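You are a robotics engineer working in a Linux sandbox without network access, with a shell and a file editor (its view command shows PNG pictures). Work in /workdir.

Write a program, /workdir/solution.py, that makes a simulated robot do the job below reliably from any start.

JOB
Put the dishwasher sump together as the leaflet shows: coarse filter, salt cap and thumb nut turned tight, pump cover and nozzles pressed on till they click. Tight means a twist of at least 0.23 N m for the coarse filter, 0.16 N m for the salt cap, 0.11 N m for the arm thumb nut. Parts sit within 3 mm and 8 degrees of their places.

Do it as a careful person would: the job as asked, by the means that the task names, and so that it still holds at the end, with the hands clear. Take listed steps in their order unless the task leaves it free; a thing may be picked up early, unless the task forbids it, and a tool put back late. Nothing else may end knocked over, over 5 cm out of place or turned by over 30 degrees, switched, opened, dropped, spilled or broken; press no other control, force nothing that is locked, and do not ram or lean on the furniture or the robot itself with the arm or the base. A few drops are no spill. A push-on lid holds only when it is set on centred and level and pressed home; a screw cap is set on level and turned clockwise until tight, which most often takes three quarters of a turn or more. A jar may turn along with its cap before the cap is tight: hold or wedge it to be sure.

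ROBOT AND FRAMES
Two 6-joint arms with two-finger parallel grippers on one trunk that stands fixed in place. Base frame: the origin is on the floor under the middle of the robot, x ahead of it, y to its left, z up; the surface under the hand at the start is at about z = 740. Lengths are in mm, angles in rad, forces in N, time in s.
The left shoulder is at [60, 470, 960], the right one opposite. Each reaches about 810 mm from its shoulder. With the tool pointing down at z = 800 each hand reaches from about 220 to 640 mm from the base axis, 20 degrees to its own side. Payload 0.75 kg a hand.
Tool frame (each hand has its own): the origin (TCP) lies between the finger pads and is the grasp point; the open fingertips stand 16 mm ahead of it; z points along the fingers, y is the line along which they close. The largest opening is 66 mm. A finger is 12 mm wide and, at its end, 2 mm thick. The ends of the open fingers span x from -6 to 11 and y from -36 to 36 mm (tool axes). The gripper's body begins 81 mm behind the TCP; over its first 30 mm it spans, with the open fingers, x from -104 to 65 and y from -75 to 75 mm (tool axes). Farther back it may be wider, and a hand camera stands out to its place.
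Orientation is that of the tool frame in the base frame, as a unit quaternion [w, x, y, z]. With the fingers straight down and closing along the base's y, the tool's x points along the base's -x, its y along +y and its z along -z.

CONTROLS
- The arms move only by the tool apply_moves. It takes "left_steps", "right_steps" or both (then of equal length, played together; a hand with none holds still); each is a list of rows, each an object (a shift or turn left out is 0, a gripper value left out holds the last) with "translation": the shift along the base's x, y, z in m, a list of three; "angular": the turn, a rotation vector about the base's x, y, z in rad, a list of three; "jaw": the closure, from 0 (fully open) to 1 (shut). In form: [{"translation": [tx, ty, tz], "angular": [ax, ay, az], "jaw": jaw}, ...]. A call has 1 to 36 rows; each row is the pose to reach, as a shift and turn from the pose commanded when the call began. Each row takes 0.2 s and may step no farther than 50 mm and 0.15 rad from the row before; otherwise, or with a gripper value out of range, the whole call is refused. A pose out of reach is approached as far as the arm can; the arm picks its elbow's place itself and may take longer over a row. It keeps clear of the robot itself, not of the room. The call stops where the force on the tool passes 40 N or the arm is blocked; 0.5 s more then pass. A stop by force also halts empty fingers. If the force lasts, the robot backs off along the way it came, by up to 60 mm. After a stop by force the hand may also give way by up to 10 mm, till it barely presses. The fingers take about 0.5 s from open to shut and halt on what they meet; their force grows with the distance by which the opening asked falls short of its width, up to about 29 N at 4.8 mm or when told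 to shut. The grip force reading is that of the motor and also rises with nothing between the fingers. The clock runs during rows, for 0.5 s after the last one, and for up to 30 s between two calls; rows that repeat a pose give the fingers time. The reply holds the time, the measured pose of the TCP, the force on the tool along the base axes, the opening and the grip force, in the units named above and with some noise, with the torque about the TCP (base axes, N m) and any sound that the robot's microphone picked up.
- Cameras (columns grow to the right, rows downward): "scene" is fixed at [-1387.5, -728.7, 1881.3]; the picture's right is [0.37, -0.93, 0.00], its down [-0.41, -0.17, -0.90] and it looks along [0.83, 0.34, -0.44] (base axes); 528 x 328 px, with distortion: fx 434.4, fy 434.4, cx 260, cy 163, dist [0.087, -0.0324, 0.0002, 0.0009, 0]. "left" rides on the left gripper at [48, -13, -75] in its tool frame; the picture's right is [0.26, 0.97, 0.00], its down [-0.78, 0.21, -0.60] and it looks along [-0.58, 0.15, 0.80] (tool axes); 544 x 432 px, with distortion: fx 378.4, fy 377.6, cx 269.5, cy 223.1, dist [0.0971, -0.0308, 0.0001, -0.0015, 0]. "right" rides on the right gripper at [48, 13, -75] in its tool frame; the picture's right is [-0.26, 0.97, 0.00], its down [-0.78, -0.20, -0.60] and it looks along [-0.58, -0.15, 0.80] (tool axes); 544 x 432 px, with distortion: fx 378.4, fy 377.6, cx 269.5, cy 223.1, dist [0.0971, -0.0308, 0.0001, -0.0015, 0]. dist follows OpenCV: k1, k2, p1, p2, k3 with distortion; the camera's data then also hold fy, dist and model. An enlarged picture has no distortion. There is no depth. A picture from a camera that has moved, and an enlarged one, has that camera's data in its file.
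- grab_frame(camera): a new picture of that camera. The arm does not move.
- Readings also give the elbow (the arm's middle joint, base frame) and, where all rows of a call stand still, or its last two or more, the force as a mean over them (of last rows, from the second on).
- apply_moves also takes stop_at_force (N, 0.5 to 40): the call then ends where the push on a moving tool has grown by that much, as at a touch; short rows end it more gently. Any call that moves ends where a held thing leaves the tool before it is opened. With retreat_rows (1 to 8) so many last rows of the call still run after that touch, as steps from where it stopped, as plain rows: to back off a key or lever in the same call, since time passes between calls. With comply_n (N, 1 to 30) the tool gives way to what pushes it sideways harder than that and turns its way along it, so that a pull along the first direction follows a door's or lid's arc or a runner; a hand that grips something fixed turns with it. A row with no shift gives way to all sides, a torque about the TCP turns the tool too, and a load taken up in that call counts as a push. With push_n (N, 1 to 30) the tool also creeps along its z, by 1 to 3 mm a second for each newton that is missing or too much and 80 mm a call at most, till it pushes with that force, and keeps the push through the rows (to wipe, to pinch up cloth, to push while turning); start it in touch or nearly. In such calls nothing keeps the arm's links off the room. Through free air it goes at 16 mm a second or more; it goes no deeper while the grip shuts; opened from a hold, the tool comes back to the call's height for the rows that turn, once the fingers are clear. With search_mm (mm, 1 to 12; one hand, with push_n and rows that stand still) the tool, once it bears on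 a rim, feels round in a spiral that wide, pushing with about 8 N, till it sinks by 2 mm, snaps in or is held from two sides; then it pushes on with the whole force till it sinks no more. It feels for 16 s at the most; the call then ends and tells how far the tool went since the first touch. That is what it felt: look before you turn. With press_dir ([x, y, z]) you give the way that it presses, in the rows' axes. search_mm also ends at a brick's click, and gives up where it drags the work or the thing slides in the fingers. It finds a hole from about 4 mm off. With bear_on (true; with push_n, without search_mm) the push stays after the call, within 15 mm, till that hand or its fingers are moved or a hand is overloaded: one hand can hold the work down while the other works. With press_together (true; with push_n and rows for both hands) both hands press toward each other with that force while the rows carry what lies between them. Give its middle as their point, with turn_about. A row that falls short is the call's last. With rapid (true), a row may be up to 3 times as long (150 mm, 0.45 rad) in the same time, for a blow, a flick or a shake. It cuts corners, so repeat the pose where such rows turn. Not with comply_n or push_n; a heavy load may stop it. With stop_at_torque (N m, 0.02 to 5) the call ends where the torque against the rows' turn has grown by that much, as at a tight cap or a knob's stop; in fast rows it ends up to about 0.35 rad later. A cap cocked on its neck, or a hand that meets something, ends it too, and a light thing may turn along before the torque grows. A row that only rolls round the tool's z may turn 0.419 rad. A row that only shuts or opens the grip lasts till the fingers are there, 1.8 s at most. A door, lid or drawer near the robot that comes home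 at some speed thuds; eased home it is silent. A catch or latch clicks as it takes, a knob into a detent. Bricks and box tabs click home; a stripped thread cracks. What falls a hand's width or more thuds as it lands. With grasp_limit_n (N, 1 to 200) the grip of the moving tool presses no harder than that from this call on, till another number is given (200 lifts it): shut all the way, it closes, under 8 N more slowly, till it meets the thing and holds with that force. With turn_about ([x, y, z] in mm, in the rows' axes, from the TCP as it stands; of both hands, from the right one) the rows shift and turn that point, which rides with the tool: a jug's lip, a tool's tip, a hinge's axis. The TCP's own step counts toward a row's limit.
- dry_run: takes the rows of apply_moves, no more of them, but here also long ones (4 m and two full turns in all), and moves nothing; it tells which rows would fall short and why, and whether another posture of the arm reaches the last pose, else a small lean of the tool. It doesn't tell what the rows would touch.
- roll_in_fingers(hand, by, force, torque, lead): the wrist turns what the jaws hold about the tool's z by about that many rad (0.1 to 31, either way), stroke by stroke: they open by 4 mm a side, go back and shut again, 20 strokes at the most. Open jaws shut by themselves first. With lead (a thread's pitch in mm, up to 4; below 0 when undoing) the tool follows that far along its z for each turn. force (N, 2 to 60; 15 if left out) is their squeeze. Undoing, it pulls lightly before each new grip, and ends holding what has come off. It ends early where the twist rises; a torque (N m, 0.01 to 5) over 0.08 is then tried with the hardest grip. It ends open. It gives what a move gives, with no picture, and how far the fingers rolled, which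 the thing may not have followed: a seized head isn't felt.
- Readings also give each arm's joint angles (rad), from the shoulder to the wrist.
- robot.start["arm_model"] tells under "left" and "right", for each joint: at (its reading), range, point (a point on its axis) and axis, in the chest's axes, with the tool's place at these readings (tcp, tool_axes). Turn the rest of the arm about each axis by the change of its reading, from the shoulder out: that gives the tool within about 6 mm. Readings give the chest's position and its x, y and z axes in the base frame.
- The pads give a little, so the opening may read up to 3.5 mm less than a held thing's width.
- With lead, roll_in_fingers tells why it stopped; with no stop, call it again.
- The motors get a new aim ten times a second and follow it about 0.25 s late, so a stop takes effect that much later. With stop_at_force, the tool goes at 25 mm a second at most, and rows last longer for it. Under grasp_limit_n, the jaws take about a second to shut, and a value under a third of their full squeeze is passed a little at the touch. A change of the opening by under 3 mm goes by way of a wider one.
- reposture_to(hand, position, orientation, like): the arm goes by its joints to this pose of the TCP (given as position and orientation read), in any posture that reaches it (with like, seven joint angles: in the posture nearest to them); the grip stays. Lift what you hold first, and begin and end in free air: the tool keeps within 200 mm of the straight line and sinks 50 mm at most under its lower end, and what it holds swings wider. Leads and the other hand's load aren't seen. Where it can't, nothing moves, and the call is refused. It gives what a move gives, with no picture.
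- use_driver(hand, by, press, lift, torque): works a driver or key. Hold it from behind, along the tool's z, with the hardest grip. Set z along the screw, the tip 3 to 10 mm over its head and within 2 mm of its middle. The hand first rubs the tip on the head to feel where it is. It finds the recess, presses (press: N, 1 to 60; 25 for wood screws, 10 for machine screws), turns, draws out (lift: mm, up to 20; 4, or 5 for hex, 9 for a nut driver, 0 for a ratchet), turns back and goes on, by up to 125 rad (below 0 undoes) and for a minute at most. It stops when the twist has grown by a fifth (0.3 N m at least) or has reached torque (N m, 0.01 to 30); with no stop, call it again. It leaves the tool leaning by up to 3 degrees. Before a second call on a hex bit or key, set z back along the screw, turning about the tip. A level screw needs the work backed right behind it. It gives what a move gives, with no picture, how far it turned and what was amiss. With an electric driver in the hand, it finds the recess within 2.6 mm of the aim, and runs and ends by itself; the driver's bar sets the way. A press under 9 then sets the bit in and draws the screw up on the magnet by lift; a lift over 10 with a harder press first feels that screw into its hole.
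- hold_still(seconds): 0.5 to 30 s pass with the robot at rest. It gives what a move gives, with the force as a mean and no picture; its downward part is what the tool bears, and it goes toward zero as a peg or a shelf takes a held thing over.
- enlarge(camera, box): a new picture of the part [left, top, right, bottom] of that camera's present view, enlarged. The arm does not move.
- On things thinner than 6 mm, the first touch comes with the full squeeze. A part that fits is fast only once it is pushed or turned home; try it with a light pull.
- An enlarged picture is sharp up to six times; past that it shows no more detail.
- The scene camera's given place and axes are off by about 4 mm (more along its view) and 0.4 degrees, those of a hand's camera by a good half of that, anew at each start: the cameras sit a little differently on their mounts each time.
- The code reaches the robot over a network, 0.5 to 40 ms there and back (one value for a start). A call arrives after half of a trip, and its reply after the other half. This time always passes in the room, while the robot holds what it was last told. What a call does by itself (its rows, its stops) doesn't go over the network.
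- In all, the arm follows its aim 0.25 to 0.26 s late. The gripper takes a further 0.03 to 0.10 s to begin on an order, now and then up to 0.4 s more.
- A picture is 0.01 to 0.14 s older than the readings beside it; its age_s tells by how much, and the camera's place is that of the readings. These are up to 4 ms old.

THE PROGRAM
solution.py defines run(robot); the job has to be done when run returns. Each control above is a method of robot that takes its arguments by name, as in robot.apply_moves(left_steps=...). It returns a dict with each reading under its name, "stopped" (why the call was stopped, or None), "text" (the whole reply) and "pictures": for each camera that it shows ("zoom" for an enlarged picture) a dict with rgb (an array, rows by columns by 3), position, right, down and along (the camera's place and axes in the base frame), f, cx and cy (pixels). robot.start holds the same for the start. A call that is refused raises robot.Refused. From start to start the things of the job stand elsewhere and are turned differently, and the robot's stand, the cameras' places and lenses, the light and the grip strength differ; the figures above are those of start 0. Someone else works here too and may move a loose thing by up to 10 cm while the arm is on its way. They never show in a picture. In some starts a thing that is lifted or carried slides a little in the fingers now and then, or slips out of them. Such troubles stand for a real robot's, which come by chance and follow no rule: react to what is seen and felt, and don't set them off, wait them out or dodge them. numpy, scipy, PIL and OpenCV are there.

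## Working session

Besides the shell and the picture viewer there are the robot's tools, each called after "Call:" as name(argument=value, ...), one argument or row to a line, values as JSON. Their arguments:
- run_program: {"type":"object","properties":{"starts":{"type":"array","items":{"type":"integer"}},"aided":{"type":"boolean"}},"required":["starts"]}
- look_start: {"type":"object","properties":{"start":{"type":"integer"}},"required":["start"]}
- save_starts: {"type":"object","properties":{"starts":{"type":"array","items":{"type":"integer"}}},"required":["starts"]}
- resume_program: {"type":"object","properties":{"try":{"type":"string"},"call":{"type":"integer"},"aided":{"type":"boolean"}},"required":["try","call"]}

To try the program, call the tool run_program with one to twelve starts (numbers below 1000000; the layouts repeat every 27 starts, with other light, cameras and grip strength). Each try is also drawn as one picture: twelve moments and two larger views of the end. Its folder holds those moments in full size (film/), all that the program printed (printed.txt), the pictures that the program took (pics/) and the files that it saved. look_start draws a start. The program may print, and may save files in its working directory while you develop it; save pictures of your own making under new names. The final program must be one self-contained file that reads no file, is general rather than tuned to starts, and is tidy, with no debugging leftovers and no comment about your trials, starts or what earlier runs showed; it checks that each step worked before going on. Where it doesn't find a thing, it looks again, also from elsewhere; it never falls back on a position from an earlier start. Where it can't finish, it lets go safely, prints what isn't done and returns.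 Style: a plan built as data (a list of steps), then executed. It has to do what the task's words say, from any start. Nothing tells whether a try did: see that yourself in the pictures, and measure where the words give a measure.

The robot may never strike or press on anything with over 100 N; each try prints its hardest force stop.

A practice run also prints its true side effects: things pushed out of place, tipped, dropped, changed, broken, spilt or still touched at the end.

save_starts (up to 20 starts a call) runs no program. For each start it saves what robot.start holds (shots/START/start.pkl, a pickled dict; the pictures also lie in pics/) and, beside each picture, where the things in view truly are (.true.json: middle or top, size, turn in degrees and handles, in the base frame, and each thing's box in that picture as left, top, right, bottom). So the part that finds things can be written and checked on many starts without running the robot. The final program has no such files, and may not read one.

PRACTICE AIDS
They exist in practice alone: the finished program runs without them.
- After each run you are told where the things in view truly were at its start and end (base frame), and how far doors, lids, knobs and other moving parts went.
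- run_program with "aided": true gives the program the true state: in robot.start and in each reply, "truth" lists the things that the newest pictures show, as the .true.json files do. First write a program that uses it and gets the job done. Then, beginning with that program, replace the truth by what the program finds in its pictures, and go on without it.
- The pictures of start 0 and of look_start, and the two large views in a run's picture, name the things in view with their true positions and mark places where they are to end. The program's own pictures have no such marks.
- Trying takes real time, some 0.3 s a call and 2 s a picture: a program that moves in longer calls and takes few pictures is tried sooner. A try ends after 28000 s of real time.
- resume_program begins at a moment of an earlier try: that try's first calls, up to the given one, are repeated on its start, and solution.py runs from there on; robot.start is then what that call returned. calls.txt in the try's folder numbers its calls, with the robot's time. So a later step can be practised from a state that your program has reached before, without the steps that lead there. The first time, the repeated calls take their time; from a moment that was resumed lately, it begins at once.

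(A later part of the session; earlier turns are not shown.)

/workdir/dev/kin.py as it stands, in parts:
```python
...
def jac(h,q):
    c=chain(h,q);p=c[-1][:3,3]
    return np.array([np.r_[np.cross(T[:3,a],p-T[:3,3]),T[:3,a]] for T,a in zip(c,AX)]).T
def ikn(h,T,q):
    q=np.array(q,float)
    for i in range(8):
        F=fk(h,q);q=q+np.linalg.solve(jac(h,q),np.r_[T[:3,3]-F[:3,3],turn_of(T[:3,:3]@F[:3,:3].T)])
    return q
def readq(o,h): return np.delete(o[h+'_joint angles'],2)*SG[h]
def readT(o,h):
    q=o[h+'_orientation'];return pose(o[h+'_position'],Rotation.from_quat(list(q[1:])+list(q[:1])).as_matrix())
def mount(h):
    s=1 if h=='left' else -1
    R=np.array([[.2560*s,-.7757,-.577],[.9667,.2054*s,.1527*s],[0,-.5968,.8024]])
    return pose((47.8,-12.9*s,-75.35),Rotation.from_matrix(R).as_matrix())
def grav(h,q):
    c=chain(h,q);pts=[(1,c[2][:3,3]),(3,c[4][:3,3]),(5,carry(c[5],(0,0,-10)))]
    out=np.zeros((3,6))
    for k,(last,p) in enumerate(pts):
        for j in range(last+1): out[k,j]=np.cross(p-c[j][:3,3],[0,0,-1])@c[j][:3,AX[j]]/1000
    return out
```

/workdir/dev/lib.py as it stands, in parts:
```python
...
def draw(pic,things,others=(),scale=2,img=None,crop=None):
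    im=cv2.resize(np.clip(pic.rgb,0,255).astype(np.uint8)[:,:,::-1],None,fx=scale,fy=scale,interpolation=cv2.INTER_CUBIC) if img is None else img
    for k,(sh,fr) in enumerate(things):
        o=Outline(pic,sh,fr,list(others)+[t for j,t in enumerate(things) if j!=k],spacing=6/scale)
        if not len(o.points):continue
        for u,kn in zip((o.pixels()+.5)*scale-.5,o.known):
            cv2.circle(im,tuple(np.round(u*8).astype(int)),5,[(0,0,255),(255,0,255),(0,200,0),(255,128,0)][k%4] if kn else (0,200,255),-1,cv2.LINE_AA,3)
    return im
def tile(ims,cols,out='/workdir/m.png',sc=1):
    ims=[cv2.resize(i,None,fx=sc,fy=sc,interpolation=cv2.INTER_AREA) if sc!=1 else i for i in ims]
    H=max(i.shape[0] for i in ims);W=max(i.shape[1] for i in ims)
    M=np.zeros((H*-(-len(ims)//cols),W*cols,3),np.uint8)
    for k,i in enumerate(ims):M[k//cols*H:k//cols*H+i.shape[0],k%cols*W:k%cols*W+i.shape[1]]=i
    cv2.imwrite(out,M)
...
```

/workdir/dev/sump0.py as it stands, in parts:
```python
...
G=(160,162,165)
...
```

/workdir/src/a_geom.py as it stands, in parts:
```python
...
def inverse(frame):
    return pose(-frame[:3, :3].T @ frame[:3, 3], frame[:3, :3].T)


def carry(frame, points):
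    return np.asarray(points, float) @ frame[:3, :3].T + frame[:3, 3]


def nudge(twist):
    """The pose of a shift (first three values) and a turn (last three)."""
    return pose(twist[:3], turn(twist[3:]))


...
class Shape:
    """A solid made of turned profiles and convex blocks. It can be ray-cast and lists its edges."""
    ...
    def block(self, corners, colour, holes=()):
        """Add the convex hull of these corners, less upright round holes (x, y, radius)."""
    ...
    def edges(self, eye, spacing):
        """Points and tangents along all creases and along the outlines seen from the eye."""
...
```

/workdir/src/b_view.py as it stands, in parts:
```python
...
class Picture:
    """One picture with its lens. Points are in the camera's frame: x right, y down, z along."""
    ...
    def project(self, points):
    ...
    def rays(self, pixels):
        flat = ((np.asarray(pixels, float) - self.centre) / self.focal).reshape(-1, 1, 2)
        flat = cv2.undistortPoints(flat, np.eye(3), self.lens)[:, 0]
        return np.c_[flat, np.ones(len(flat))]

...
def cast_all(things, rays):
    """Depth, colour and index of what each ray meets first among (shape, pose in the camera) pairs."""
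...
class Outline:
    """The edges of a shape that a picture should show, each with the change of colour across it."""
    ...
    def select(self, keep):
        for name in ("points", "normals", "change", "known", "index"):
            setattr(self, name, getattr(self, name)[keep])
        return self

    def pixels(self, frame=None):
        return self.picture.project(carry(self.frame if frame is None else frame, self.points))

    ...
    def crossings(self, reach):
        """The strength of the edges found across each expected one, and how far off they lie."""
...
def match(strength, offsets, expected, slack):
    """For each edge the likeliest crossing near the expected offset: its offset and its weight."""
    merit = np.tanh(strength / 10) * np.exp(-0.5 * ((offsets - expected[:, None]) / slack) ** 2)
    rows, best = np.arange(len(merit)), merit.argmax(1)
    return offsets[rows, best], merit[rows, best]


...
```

View /workdir/m.png

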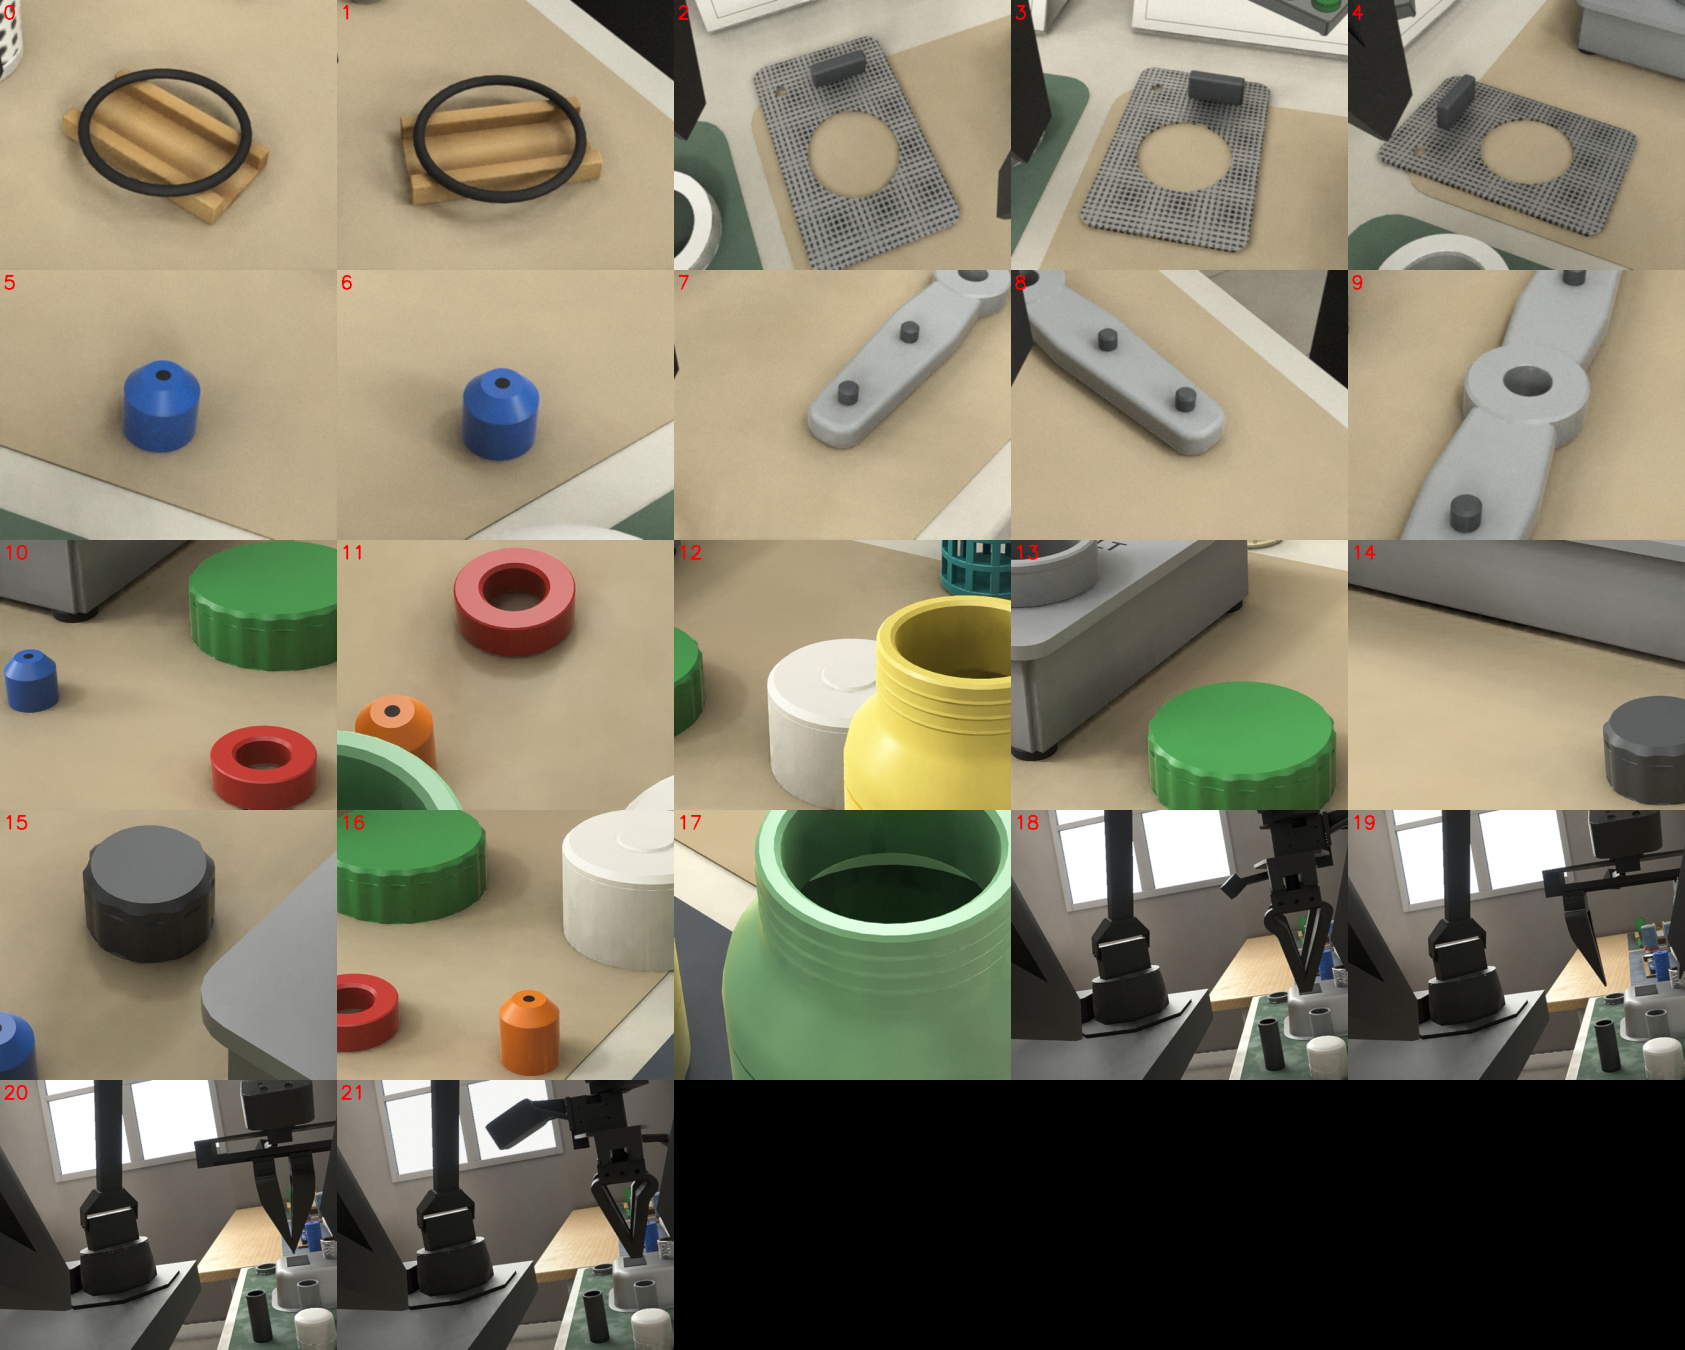

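```bash
cd /workdir; cat > dev/fing0.py <<'E'
exec(open('/workdir/dev/kin.py').read())
L=pickle.load(open('runs/007_start0/log.pkl','rb'));ims=[]
for o in L[1:]:
    if 'cmd' in o:last=o;continue
    h=list(o['pictures'])[0]
    if last['cmd'][1][2]==1072:
        p=Picture(o['pictures'][h]);w=last[h+'_width'];print(h,w,last[h+'_finger_force'])
        im=(255*(o['pictures'][h]['rgb'][:,:,::-1]/255.)**.55).astype(np.uint8).copy()
        for s in(-1,1):
            for P in[(-6,s*w/2,16),(11,s*w/2,16),(0,s*w/2,0)]:
                cv2.circle(im,tuple(p.project(carry(inverse(mount(h)),P)).round().astype(int)),3,(0,0,255),-1)
        ims.append(im)
tile([ims[i] for i in (0,2,3,4,6,7)],3)
E
python3 dev/fing0.py
```

```text
left 66.0 0.1
left 46.0 0.1
left 26.0 0.0
left 0.0 22.5
right 66.0 0.1
right 46.0 0.1
right 26.0 0.0
right 0.0 22.6
```

View /workdir/m.png

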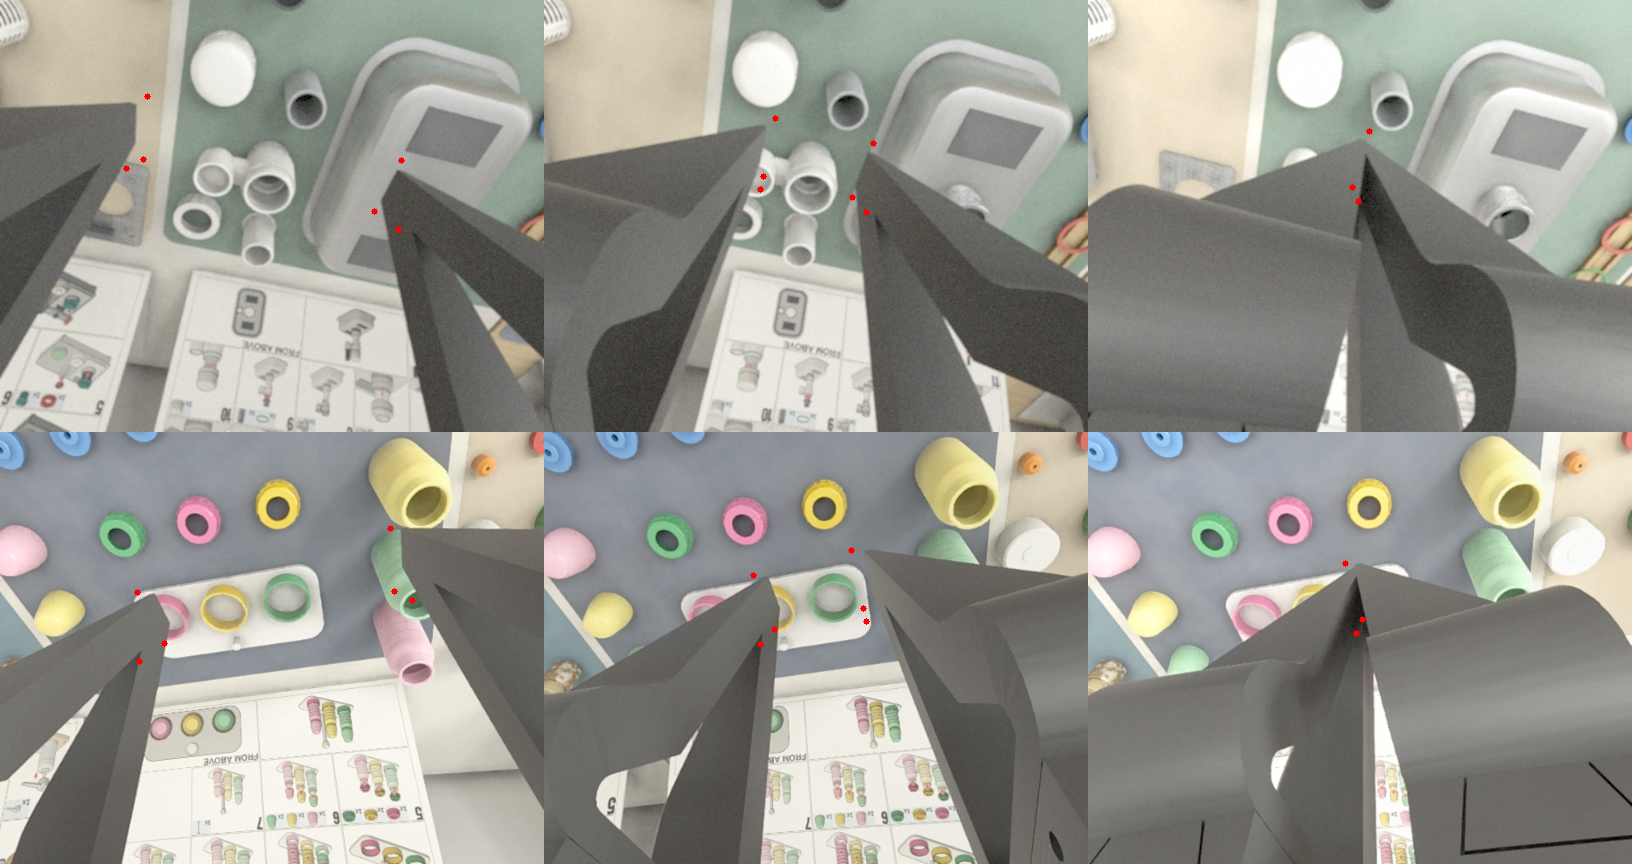

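```bash
cd /workdir; cat > dev/fing1.py <<'E'
exec(open('/workdir/dev/kin.py').read())
data=[]
for s in (0,2,22):
  L=pickle.load(open(f'runs/007_start{s}/log.pkl','rb'))
  for o in L[1:]:
    if 'cmd' in o:last=o;continue
    h=list(o['pictures'])[0]
    if last['cmd'][1][2]==1072:data.append(((s,h),h,last[h+'_width'],Picture(o['pictures'][h])))
for s in range(3,20):
    S=pickle.load(open(f'shots/{s}/start.pkl','rb'))
    for h in('left','right'):data.append(((s,h),h,66.,Picture(S['pictures'][h])))
def tri(obs):
    def f(P):return np.concatenate([data[k][3].project(carry(inverse(mount(data[k][1])),[P[0],sg*(P[1]+data[k][2]/2),P[2]]))-u for k,sg,u in obs])
    r=least_squares(f,[0,0,0]);return r.x,r.fun
if __name__=='__main__':
  print('A',tri([(0,1,(399,172)),(2,1,(328,152)),(3,1,(275,141)),(0,-1,(135,104)),(2,-1,(221,127)),(4,-1,(156,162)),(4,1,(402,97)),(6,-1,(222,145)),(6,1,(322,119))]))
  print('B',tri([(0,1,(383,200)),(2,1,(314,185)),(0,-1,(135,143)),(4,-1,(170,193)),(4,1,(403,135))]))
  print('K',tri([(3,1,(349,263)),(2,1,(441,288)),(3,-1,(272,240)),(2,-1,(140,217)),(7,1,(277,204)),(6,1,(425,172))]))
  def back(k,u,z):
    r=data[k][3].rays([u])[0];M=mount(data[k][1]);d=M[:3,:3]@r;return M[:3,3]+d*(z-M[2,3])/d[2]
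  for z in(-30,-40,-50,-60):print(z,'Kout',back(3,(45,185),z),back(7,(470,153),z),'outer edge',back(0,(0,107),z),back(3,(85,194),z),back(3,(466,274),z),'far inner',back(0,(430,431),z),back(2,(350,431),z))
E
python3 dev/fing1.py
```

```text
A (array([ 4.6 ,  3.04, 26.  ]), array([ -8.16,  -6.2 ,  -0.88,  -1.55,   9.2 ,  -1.14,   8.4 ,  -0.29,  -2.87,  -3.86,  -9.21,   3.69,  -7.87,   6.93, -11.24,   5.38,  -2.27,   4.22]))
B (array([-9.87,  6.05, 32.18]), array([-8.07, -3.56,  4.13, -1.57,  0.68, -2.79, -7.2 ,  3.4 , -1.14,  5.38]))
K (array([ 19.1 ,   7.63, -37.33]), array([ 14.69, -11.72,  13.34, -17.67, -20.77, -12.2 ,   5.44, -11.13,   9.76,  23.8 , -32.8 ,  33.9 ]))
-30 Kout [ 13.59 -35.13 -30.  ] [ 19.38  32.13 -30.  ] outer edge [ 23.5  -39.06 -30.  ] [ 13.46 -30.15 -30.  ] [ 13.32  29.27 -30.  ] far inner [-34.98  48.82 -30.  ] [-40.61  30.81 -30.  ]
-40 Kout [ 21.13 -30.23 -40.  ] [ 25.64  27.89 -40.  ] outer edge [ 28.86 -33.29 -40.  ] [ 21.03 -26.35 -40.  ] [ 20.92  19.97 -40.  ] far inner [-16.73  35.21 -40.  ] [-21.11  21.17 -40.  ]
-50 Kout [ 28.68 -25.33 -50.  ] [ 31.91  23.65 -50.  ] outer edge [ 34.21 -27.53 -50.  ] [ 28.6  -22.54 -50.  ] [ 28.52  10.68 -50.  ] far inner [  1.53  21.6  -50.  ] [ -1.62  11.53 -50.  ]
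-60 Kout [ 36.22 -20.43 -60.  ] [ 38.18  19.41 -60.  ] outer edge [ 39.57 -21.76 -60.  ] [ 36.18 -18.74 -60.  ] [ 36.13   1.38 -60.  ] far inner [ 19.78   7.99 -60.  ] [ 17.88   1.9  -60.  ]
```

```bash
cd /workdir; cat > dev/fing2.py <<'E'
__name__='x'
exec(open('/workdir/dev/fing1.py').read())
data=[d for d in data if d[2]>1]
def fingers(w,xa,xb,y0,tt,zt,xc,xd,yi,yo,zb=-42,**k):
    s=Shape()
    for sg in(-1,1):
        s.block([(x,sg*(w/2+y),zt) for x in(xa,xb) for y in(y0,y0+tt)]+[(x,sg*(w/2+y),zb) for x in(xc,xd) for y in(yi,yo)],(45,45,45))
    return s
def knuckle(w):
    s=Shape()
    for sg in(-1,1):s.block([(x,sg*(w/2+y),z) for x,z in((22,-34),(31,-46),(33,-56),(26,-72),(-30,-72),(-30,-45)) for y in(0,27)],(45,45,45))
    return s
par=dict(xa=-4,xb=8.5,y0=1,tt=1,zt=16,xc=-22,xd=23,yi=3,yo=18)
free=list(par);groups=sorted({d[0] for d in data});M={g:np.zeros(6) for g in groups};n=len(free)
for reach in (22,16,12,8,6,4,3):
    rows=[]
    for g,h,w,p in data:
        F=inverse(mount(h)@nudge(M[g]));sh=fingers(w,**par);o=Outline(p,sh,F,[(knuckle(w),F)]);o.select(~o.known);eye=inverse(F)[:3,3];base=o.pixels();J=[]
        # dark inside: polarity
        ins=cast_all([(sh,F)],p.rays(base+1.0*o.normals))[2]>=0;o.change=np.where(ins[:,None],-1.,1.)*np.ones(3);o.known[:]=True
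        full=len(sh.edges(eye,o.step)[0])
        for k in free:
            P=fingers(w,**{**par,k:par[k]+1e-3}).edges(eye,o.step)[0]
            d=((p.project(carry(F,P[o.index]))-base)*o.normals).sum(1)/1e-3 if len(P)==full else np.zeros(len(base));d[abs(d)>100]=0;J.append(d)
        for e in np.diag([.01]*3+[1e-4]*3):J.append(((o.pixels(inverse(mount(h)@nudge(M[g]+e)))-base)*o.normals).sum(1)/e.sum())
        rows.append((np.r_[np.arange(n),n+6*groups.index(g)+np.arange(6)],np.array(J).T,*o.crossings(reach)))
    sg=np.r_[[5.]*n,np.tile([1.5]*3+[.003]*3,len(groups))];x=np.zeros(len(sg));x0=np.r_[np.zeros(n),np.concatenate([M[g] for g in groups])]
    for slack in np.geomspace(reach*.7,max(.8,reach/5),6):
        H=np.diag(1/sg**2);gr=-x0/sg**2;res=[]
        for idx,J,st,of in rows:
            f,m=match(st,of,J@x[idx],slack);H[np.ix_(idx,idx)]+=J.T@(J*m[:,None])*.3;gr[idx]+=J.T@(m*f)*.3;res.append(np.mean((abs(f-J@x[idx])<1.2)&(m>.12)))
        x=np.linalg.solve(H,gr)
    for i,k in enumerate(free):par[k]+=x[i]
    for i,g in enumerate(groups):M[g]=M[g]+x[n+6*i:n+6*i+6]
    print(reach,np.mean(res),{k:round(float(v),2) for k,v in par.items()})
A=np.array(list(M.values()));print(A.mean(0),A.std(0)*[1,1,1,57,57,57])
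for g in groups:
    if g[0] in(0,2,22):print(g,M[g]*[1,1,1,57,57,57])
ims=[]
for k in(0,2,5,7,20,23):
    g,h,w,p=data[k];F=inverse(mount(h)@nudge(M[g]));ims.append(draw(p,[(fingers(w,**par),F),(knuckle(w),F)],scale=1))
tile(ims,3)
E
python3 dev/fing2.py
```

```text
22 0.873589331989246 {'xa': -1.63, 'xb': 8.42, 'y0': 0.02, 'tt': 1.53, 'zt': 15.82, 'xc': -21.87, 'xd': 20.88, 'yi': 5.37, 'yo': 24.15}
16 0.9516917404606914 {'xa': -1.65, 'xb': 8.37, 'y0': -0.06, 'tt': 1.81, 'zt': 15.72, 'xc': -21.84, 'xd': 20.04, 'yi': 5.47, 'yo': 26.87}
12 0.958206918140028 {'xa': -1.66, 'xb': 8.36, 'y0': -0.05, 'tt': 1.84, 'zt': 15.75, 'xc': -21.88, 'xd': 19.99, 'yi': 5.49, 'yo': 27.06}
8 0.9601862732130898 {'xa': -1.66, 'xb': 8.36, 'y0': -0.03, 'tt': 1.83, 'zt': 15.73, 'xc': -21.82, 'xd': 19.96, 'yi': 5.48, 'yo': 27.11}
6 0.9612677678604034 {'xa': -1.65, 'xb': 8.37, 'y0': -0.02, 'tt': 1.82, 'zt': 15.69, 'xc': -21.78, 'xd': 19.95, 'yi': 5.48, 'yo': 27.14}
4 0.9601461803808349 {'xa': -1.65, 'xb': 8.38, 'y0': -0.02, 'tt': 1.82, 'zt': 15.66, 'xc': -21.76, 'xd': 19.94, 'yi': 5.47, 'yo': 27.15}
3 0.960382845561212 {'xa': -1.64, 'xb': 8.39, 'y0': -0.02, 'tt': 1.81, 'zt': 15.64, 'xc': -21.74, 'xd': 19.95, 'yi': 5.47, 'yo': 27.14}
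[ 0.05  0.08  0.06 -0.   -0.   -0.  ] [1.33 1.6  2.53 0.07 0.08 0.14]
(0, 'left') [ 1.06 -0.64  3.47 -0.1   0.01  0.01]
(0, 'right') [-2.33  2.9  -2.15  0.03 -0.26  0.16]
(2, 'left') [-0.09 -1.1  -1.99  0.1   0.01  0.02]
(2, 'right') [-0.23  1.26 -1.96  0.09 -0.14  0.03]
(22, 'left') [ 2.02  1.23  1.51 -0.09  0.08 -0.09]
(22, 'right') [-0.92 -1.2   0.25  0.1  -0.13  0.26]
```

View /workdir/m.png

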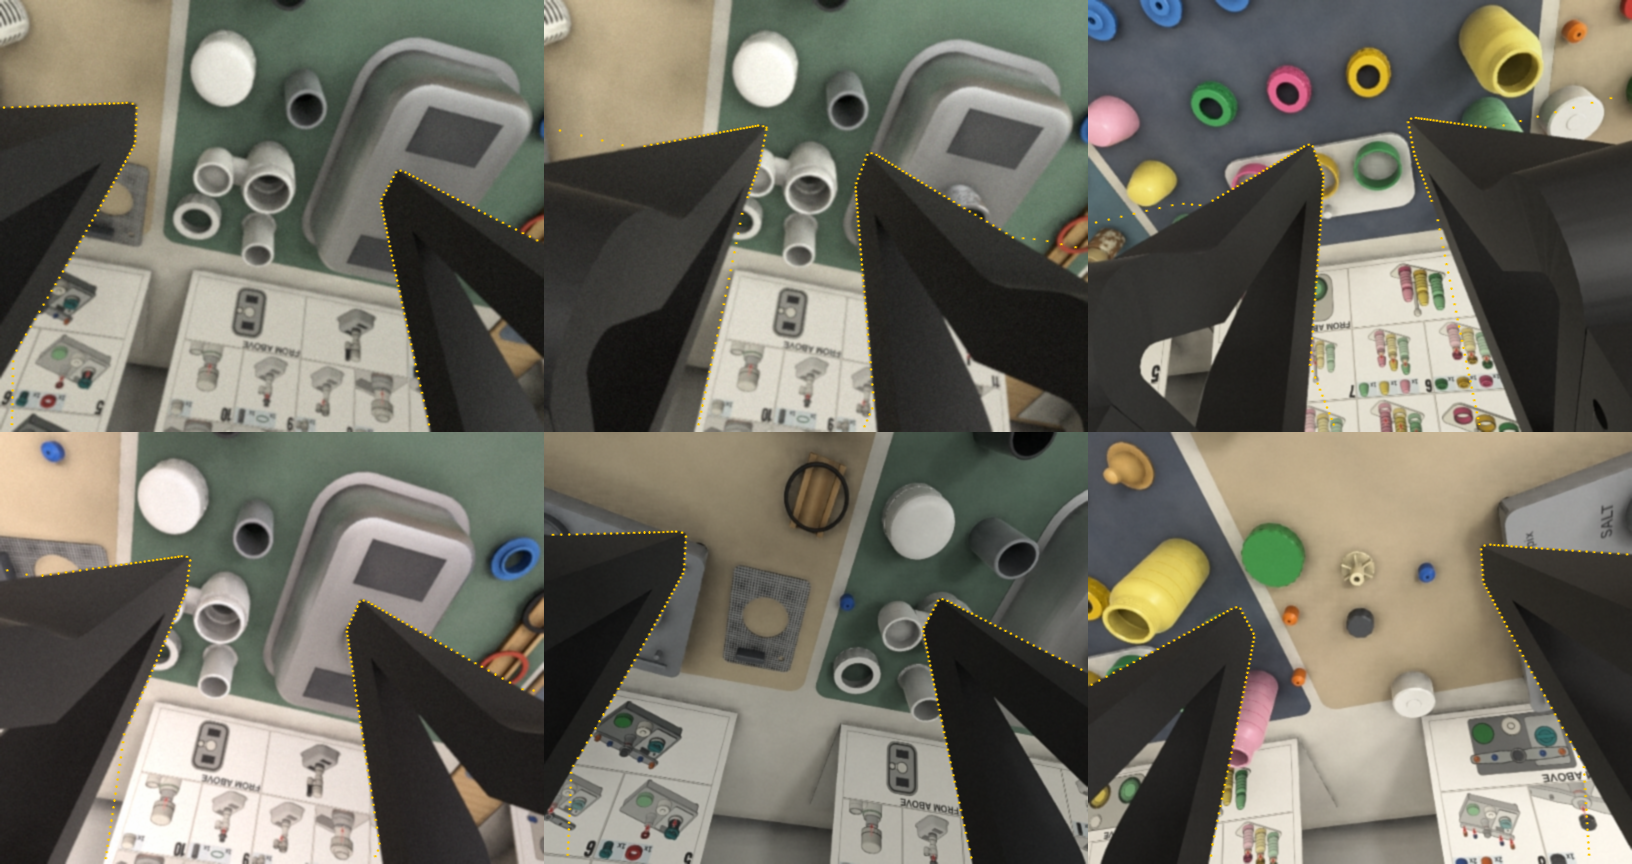

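```bash
cd /workdir; cat > dev/fr3.py <<'E'
exec(open('/workdir/dev/kin.py').read())
rows=[]
L=pickle.load(open('runs/008_start0/log.pkl','rb'))
for h in('left','right'):
    for o in L:
        if 'qc' not in o:continue
        q=ikn(h,readT(o,h),readq(o,h));J=jac(h,q);J[:3]/=1000
        rows.append((J,o['qc'][h]-q,np.r_[o[h+'_wrist_force'],o[h+'_ft_torque']],grav(h,q)[2]))
# torque rows of the wrist, read through the full wrench
tau=np.array([J.T@w for J,e,w,g in rows]);E=np.array([r[1] for r in rows]);G=np.array([r[3] for r in rows])
A=np.c_[E,G[:,1],G[:,2],np.ones(len(E))]
for j in range(6):
    x=np.linalg.lstsq(A,tau[:,j],rcond=None)[0];print(j,x,'res',np.std(tau[:,j]-A@x).round(3),np.std(tau[:,j]).round(3))
print('force only: arm joints')
t3=np.array([J[:3,:3].T@w[:3] for J,e,w,g in rows])
for j in range(3):
    x=np.linalg.lstsq(A,t3[:,j],rcond=None)[0];print(j,x,'res',np.std(t3[:,j]-A@x).round(3),np.std(t3[:,j]).round(3))
t3=np.array([J[3:,3:].T@w[3:] for J,e,w,g in rows])
for j in range(3):
    x=np.linalg.lstsq(A,t3[:,j],rcond=None)[0];print(j+3,x,'res',np.std(t3[:,j]-A@x).round(3),np.std(t3[:,j]).round(3))
E
python3 dev/fr3.py
```

```text
0 [-17.21   0.46  -6.54 -10.39  -3.13  -2.48  -0.4    3.56  -0.87] res 0.221 0.257
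1 [-42.91 -13.04 -97.87 -35.46 -63.56 -11.14  -1.73  13.09  -3.52] res 0.486 0.792
2 [-157.93   87.4  -164.72  -50.67 -126.32   16.83    3.04   16.87   -5.23] res 0.865 2.818
3 [-15.5    1.08  -5.61 -10.35  -2.17  -0.63  -0.08   1.33  -0.35] res 0.104 0.163
4 [-64.39  74.74 -81.47 -25.18 -87.65  11.26   2.9    7.51  -2.4 ] res 0.473 1.773
5 [-2.79  0.35 -0.71 -2.84  0.1  -0.44 -0.07  0.87 -0.21] res 0.022 0.036
force only: arm joints
0 [-20.5    0.92  -7.19 -13.43  -2.96  -2.84  -0.47   4.42  -1.08] res 0.223 0.276
1 [ -60.1    -9.42 -100.75  -35.82  -57.17   -9.9    -1.91   16.01   -4.22] res 0.557 0.943
2 [-175.13   91.02 -167.6   -51.03 -119.93   18.06    2.87   19.79   -5.93] res 0.952 2.986
3 [-6.64  1.1  -1.87 -4.64 -0.85  0.79  0.07 -0.22  0.04] res 0.033 0.065
4 [17.2  -3.63  2.87  0.35 -6.4  -1.24  0.17 -2.91  0.69] res 0.115 0.191
5 [-2.79  0.35 -0.71 -2.84  0.1  -0.44 -0.07  0.87 -0.21] res 0.022 0.036
```

```bash
cd /workdir && ls && ls src dev runs && cat src/a_geom.py
```

```text
dev
lay.png
lay.py
m.png
m2.png
mont.py
pics
runs
shots
solution.py
src
start0
dev:
ba0.pkl
ba0.py
cal0.pkl
cal0.py
cal1.pkl
cal1.py
cal2.py
fing0.py
fing1.py
fing2.py
fk0.py
fr0.py
fr1.py
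fr2.py
fr3.py
kin.py
lib.py
par1.pkl
plot.py
show.py
sump0.pkl
sump0.py

runs:
003_start0
004_start0
005_start5
006_start0
007_start0
007_start2
007_start22
008_start0
009_start0
010_start0

src:
a_geom.py
b_view.py
ex1.py
ex_base.py
import itertools
import math
from dataclasses import dataclass, field

import cv2
import numpy as np
from scipy.optimize import least_squares
from scipy.spatial import ConvexHull
from scipy.spatial.transform import Rotation

# ---------------------------------------------------------------- poses (4 x 4, mm)

UP = np.array([0.0, 0.0, 1.0])


def turn(vector):
    return cv2.Rodrigues(np.asarray(vector, float))[0]


def turn_of(matrix):
    return Rotation.from_matrix(matrix[:3, :3]).as_rotvec()


def pose(position=(0, 0, 0), axes=None, yaw=0.0):
    result = np.eye(4)
    result[:3, :3] = turn(UP * yaw) if axes is None else axes
    result[:3, 3] = position
    return result


def inverse(frame):
    return pose(-frame[:3, :3].T @ frame[:3, 3], frame[:3, :3].T)


def carry(frame, points):
    return np.asarray(points, float) @ frame[:3, :3].T + frame[:3, 3]


def nudge(twist):
    """The pose of a shift (first three values) and a turn (last three)."""
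    return pose(twist[:3], turn(twist[3:]))


def twist_of(frame):
    return np.r_[frame[:3, 3], turn_of(frame)]


def shifted(frame, shift):
    return pose(frame[:3, 3] + shift, frame[:3, :3])


def yaw_of(frame):
    return math.atan2(frame[1, 0], frame[0, 0])


def wrap(angle, period=2 * math.pi):
    return (angle + period / 2) % period - period / 2


def unit(vectors):
    return vectors / np.maximum(np.linalg.norm(vectors, axis=-1, keepdims=True), 1e-9)


def heading(angle):
    return np.array([math.cos(angle), math.sin(angle), 0.0])


# ---------------------------------------------------------------- shapes

class Shape:
    """A solid made of turned profiles and convex blocks. It can be ray-cast and lists its edges."""

    def __init__(self):
        self.bands, self.band_colours = np.zeros((0, 6)), np.zeros((0, 3))
        self.circles, self.lines, self.blocks = [], [], []

    def lathe(self, profile, colour, at=(0, 0)):
        """Add a profile of (radius, height[, shade of the band up to here]) turned about the upright axis."""
        for before, here in zip(profile, profile[1:]):
            level = abs(here[0] - before[0]) / math.hypot(here[0] - before[0], here[1] - before[1])
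            shade = here[2] if len(here) > 2 else 0.78 + 0.22 * level
            self.bands = np.vstack([self.bands, [*at, *before[:2], *here[:2]]])
            self.band_colours = np.vstack([self.band_colours, np.array(colour) * shade])
        self.circles += [(*at, *point[:2]) for point in profile if point[0] > 0]
        return self

    def block(self, corners, colour, holes=()):
        """Add the convex hull of these corners, less upright round holes (x, y, radius)."""
        hull = ConvexHull(corners)
        for face, neighbours in enumerate(hull.neighbors):
            for k, other in enumerate(neighbours):
                if other > face and hull.equations[face, :3] @ hull.equations[other, :3] < 0.9999:
                    self.lines.append(hull.points[np.sort(np.delete(hull.simplices[face], k))])
        planes = np.unique(hull.equations.round(6), axis=0)
        self.blocks.append((planes, np.outer(0.78 + 0.22 * planes[:, 2], colour), holes))
        return self

    def prism(self, outline, low, high, colour, holes=()):
        return self.block([(x, y, z) for z in (low, high) for x, y in outline], colour, holes)

    def cast(self, origin, rays):
        """Where each ray first meets the solid (in ray lengths; inf if never), and the colour there."""
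        depth, colour = np.full(len(rays), np.inf), np.zeros((len(rays), 3))
        with np.errstate(all="ignore"):
            if len(self.bands):
                hits = self._band_hits(origin, rays)
                depth, colour = hits.min(0), self.band_colours[hits.argmin(0)]
            for planes, colours, holes in self.blocks:
                slope = planes[:, :3] @ rays.T
                cross = -(planes[:, :3] @ origin + planes[:, 3])[:, None] / slope
                entry = np.where(slope < 0, cross, -np.inf)
                hit = entry.max(0)
                good = (hit > 0) & (hit < np.where(slope > 0, cross, np.inf).min(0)) & (hit < depth)
                for x, y, radius in holes:
                    good &= np.hypot(origin[0] + hit * rays[:, 0] - x, origin[1] + hit * rays[:, 1] - y) > radius
                depth[good], colour[good] = hit[good], colours[entry.argmax(0)[good]]
        return depth, colour

    def _band_hits(self, origin, rays):
        x, y, r0, z0, r1, z1 = self.bands.T[:, :, None]
        dx, dy, dz = rays.T
        ox, oy, flat = origin[0] - x, origin[1] - y, (z0 == z1)[:, 0]
        hits = np.full((len(x), len(rays)), np.inf)
        t = (z0[flat] - origin[2]) / dz
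        radius = np.hypot(ox[flat] + t * dx, oy[flat] + t * dy)
        hits[flat] = np.where(((radius - r0[flat]) * (radius - r1[flat]) <= 0) & (t > 0), t, np.inf)
        ox, oy, r0, z0, r1, z1 = (value[~flat] for value in (ox, oy, r0, z0, r1, z1))
        flare = (r1 - r0) / (z1 - z0)
        base = r0 + flare * (origin[2] - z0)
        a = dx * dx + dy * dy - (flare * dz) ** 2
        b = ox * dx + oy * dy - base * flare * dz
        root = np.sqrt(b * b - a * (ox * ox + oy * oy - base * base))
        for t in ((root - b) / a, (-root - b) / a):
            z = origin[2] + t * dz
            hits[~flat] = np.minimum(hits[~flat], np.where(((z - z0) * (z - z1) <= 0) & (t > 0), t, np.inf))
        return hits

    def edges(self, eye, spacing):
        """Points and tangents along all creases and along the outlines seen from the eye."""
        lines, points, tangents = list(self.lines), [], []
        for x, y, r0, z0, r1, z1 in self.bands[self.bands[:, 3] != self.bands[:, 5]]:
            away = math.hypot(eye[0] - x, eye[1] - y)
            touch = r0 + (r1 - r0) / (z1 - z0) * (eye[2] - z0)
            if abs(touch) < away:
                for side in (-1, 1):
                    out = heading(math.atan2(eye[1] - y, eye[0] - x) + side * math.acos(touch / away))
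                    lines.append(np.array([(x, y, z0) + r0 * out, (x, y, z1) + r1 * out]))
        for start, end in lines:
            count = int(math.dist(start, end) / spacing + 0.613)
            points.append(start + np.outer((np.arange(count) + 0.5) / max(count, 1), end - start))
            tangents.append(np.tile(unit(end - start), (count, 1)))
        for x, y, radius, z in self.circles:
            angle = np.linspace(0, 2 * math.pi, int(2 * math.pi * radius / spacing) + 4, endpoint=False)
            out = np.c_[np.cos(angle), np.sin(angle), 0 * angle]
            points.append((x, y, z) + radius * out)
            tangents.append(np.cross(UP, out))
        return np.vstack(points), np.vstack(tangents)


def rounded(length, width, radius=0.0, at=(0, 0)):
    """The outline of a rectangle with round corners."""
    return [(at[0] + sx * (length / 2 - radius + radius * math.cos(angle)),
             at[1] + sy * (width / 2 - radius + radius * math.sin(angle)))
            for sx in (-1, 1) for sy in (-1, 1) for angle in np.linspace(0, math.pi / 2, 5 if radius else 1)]
```

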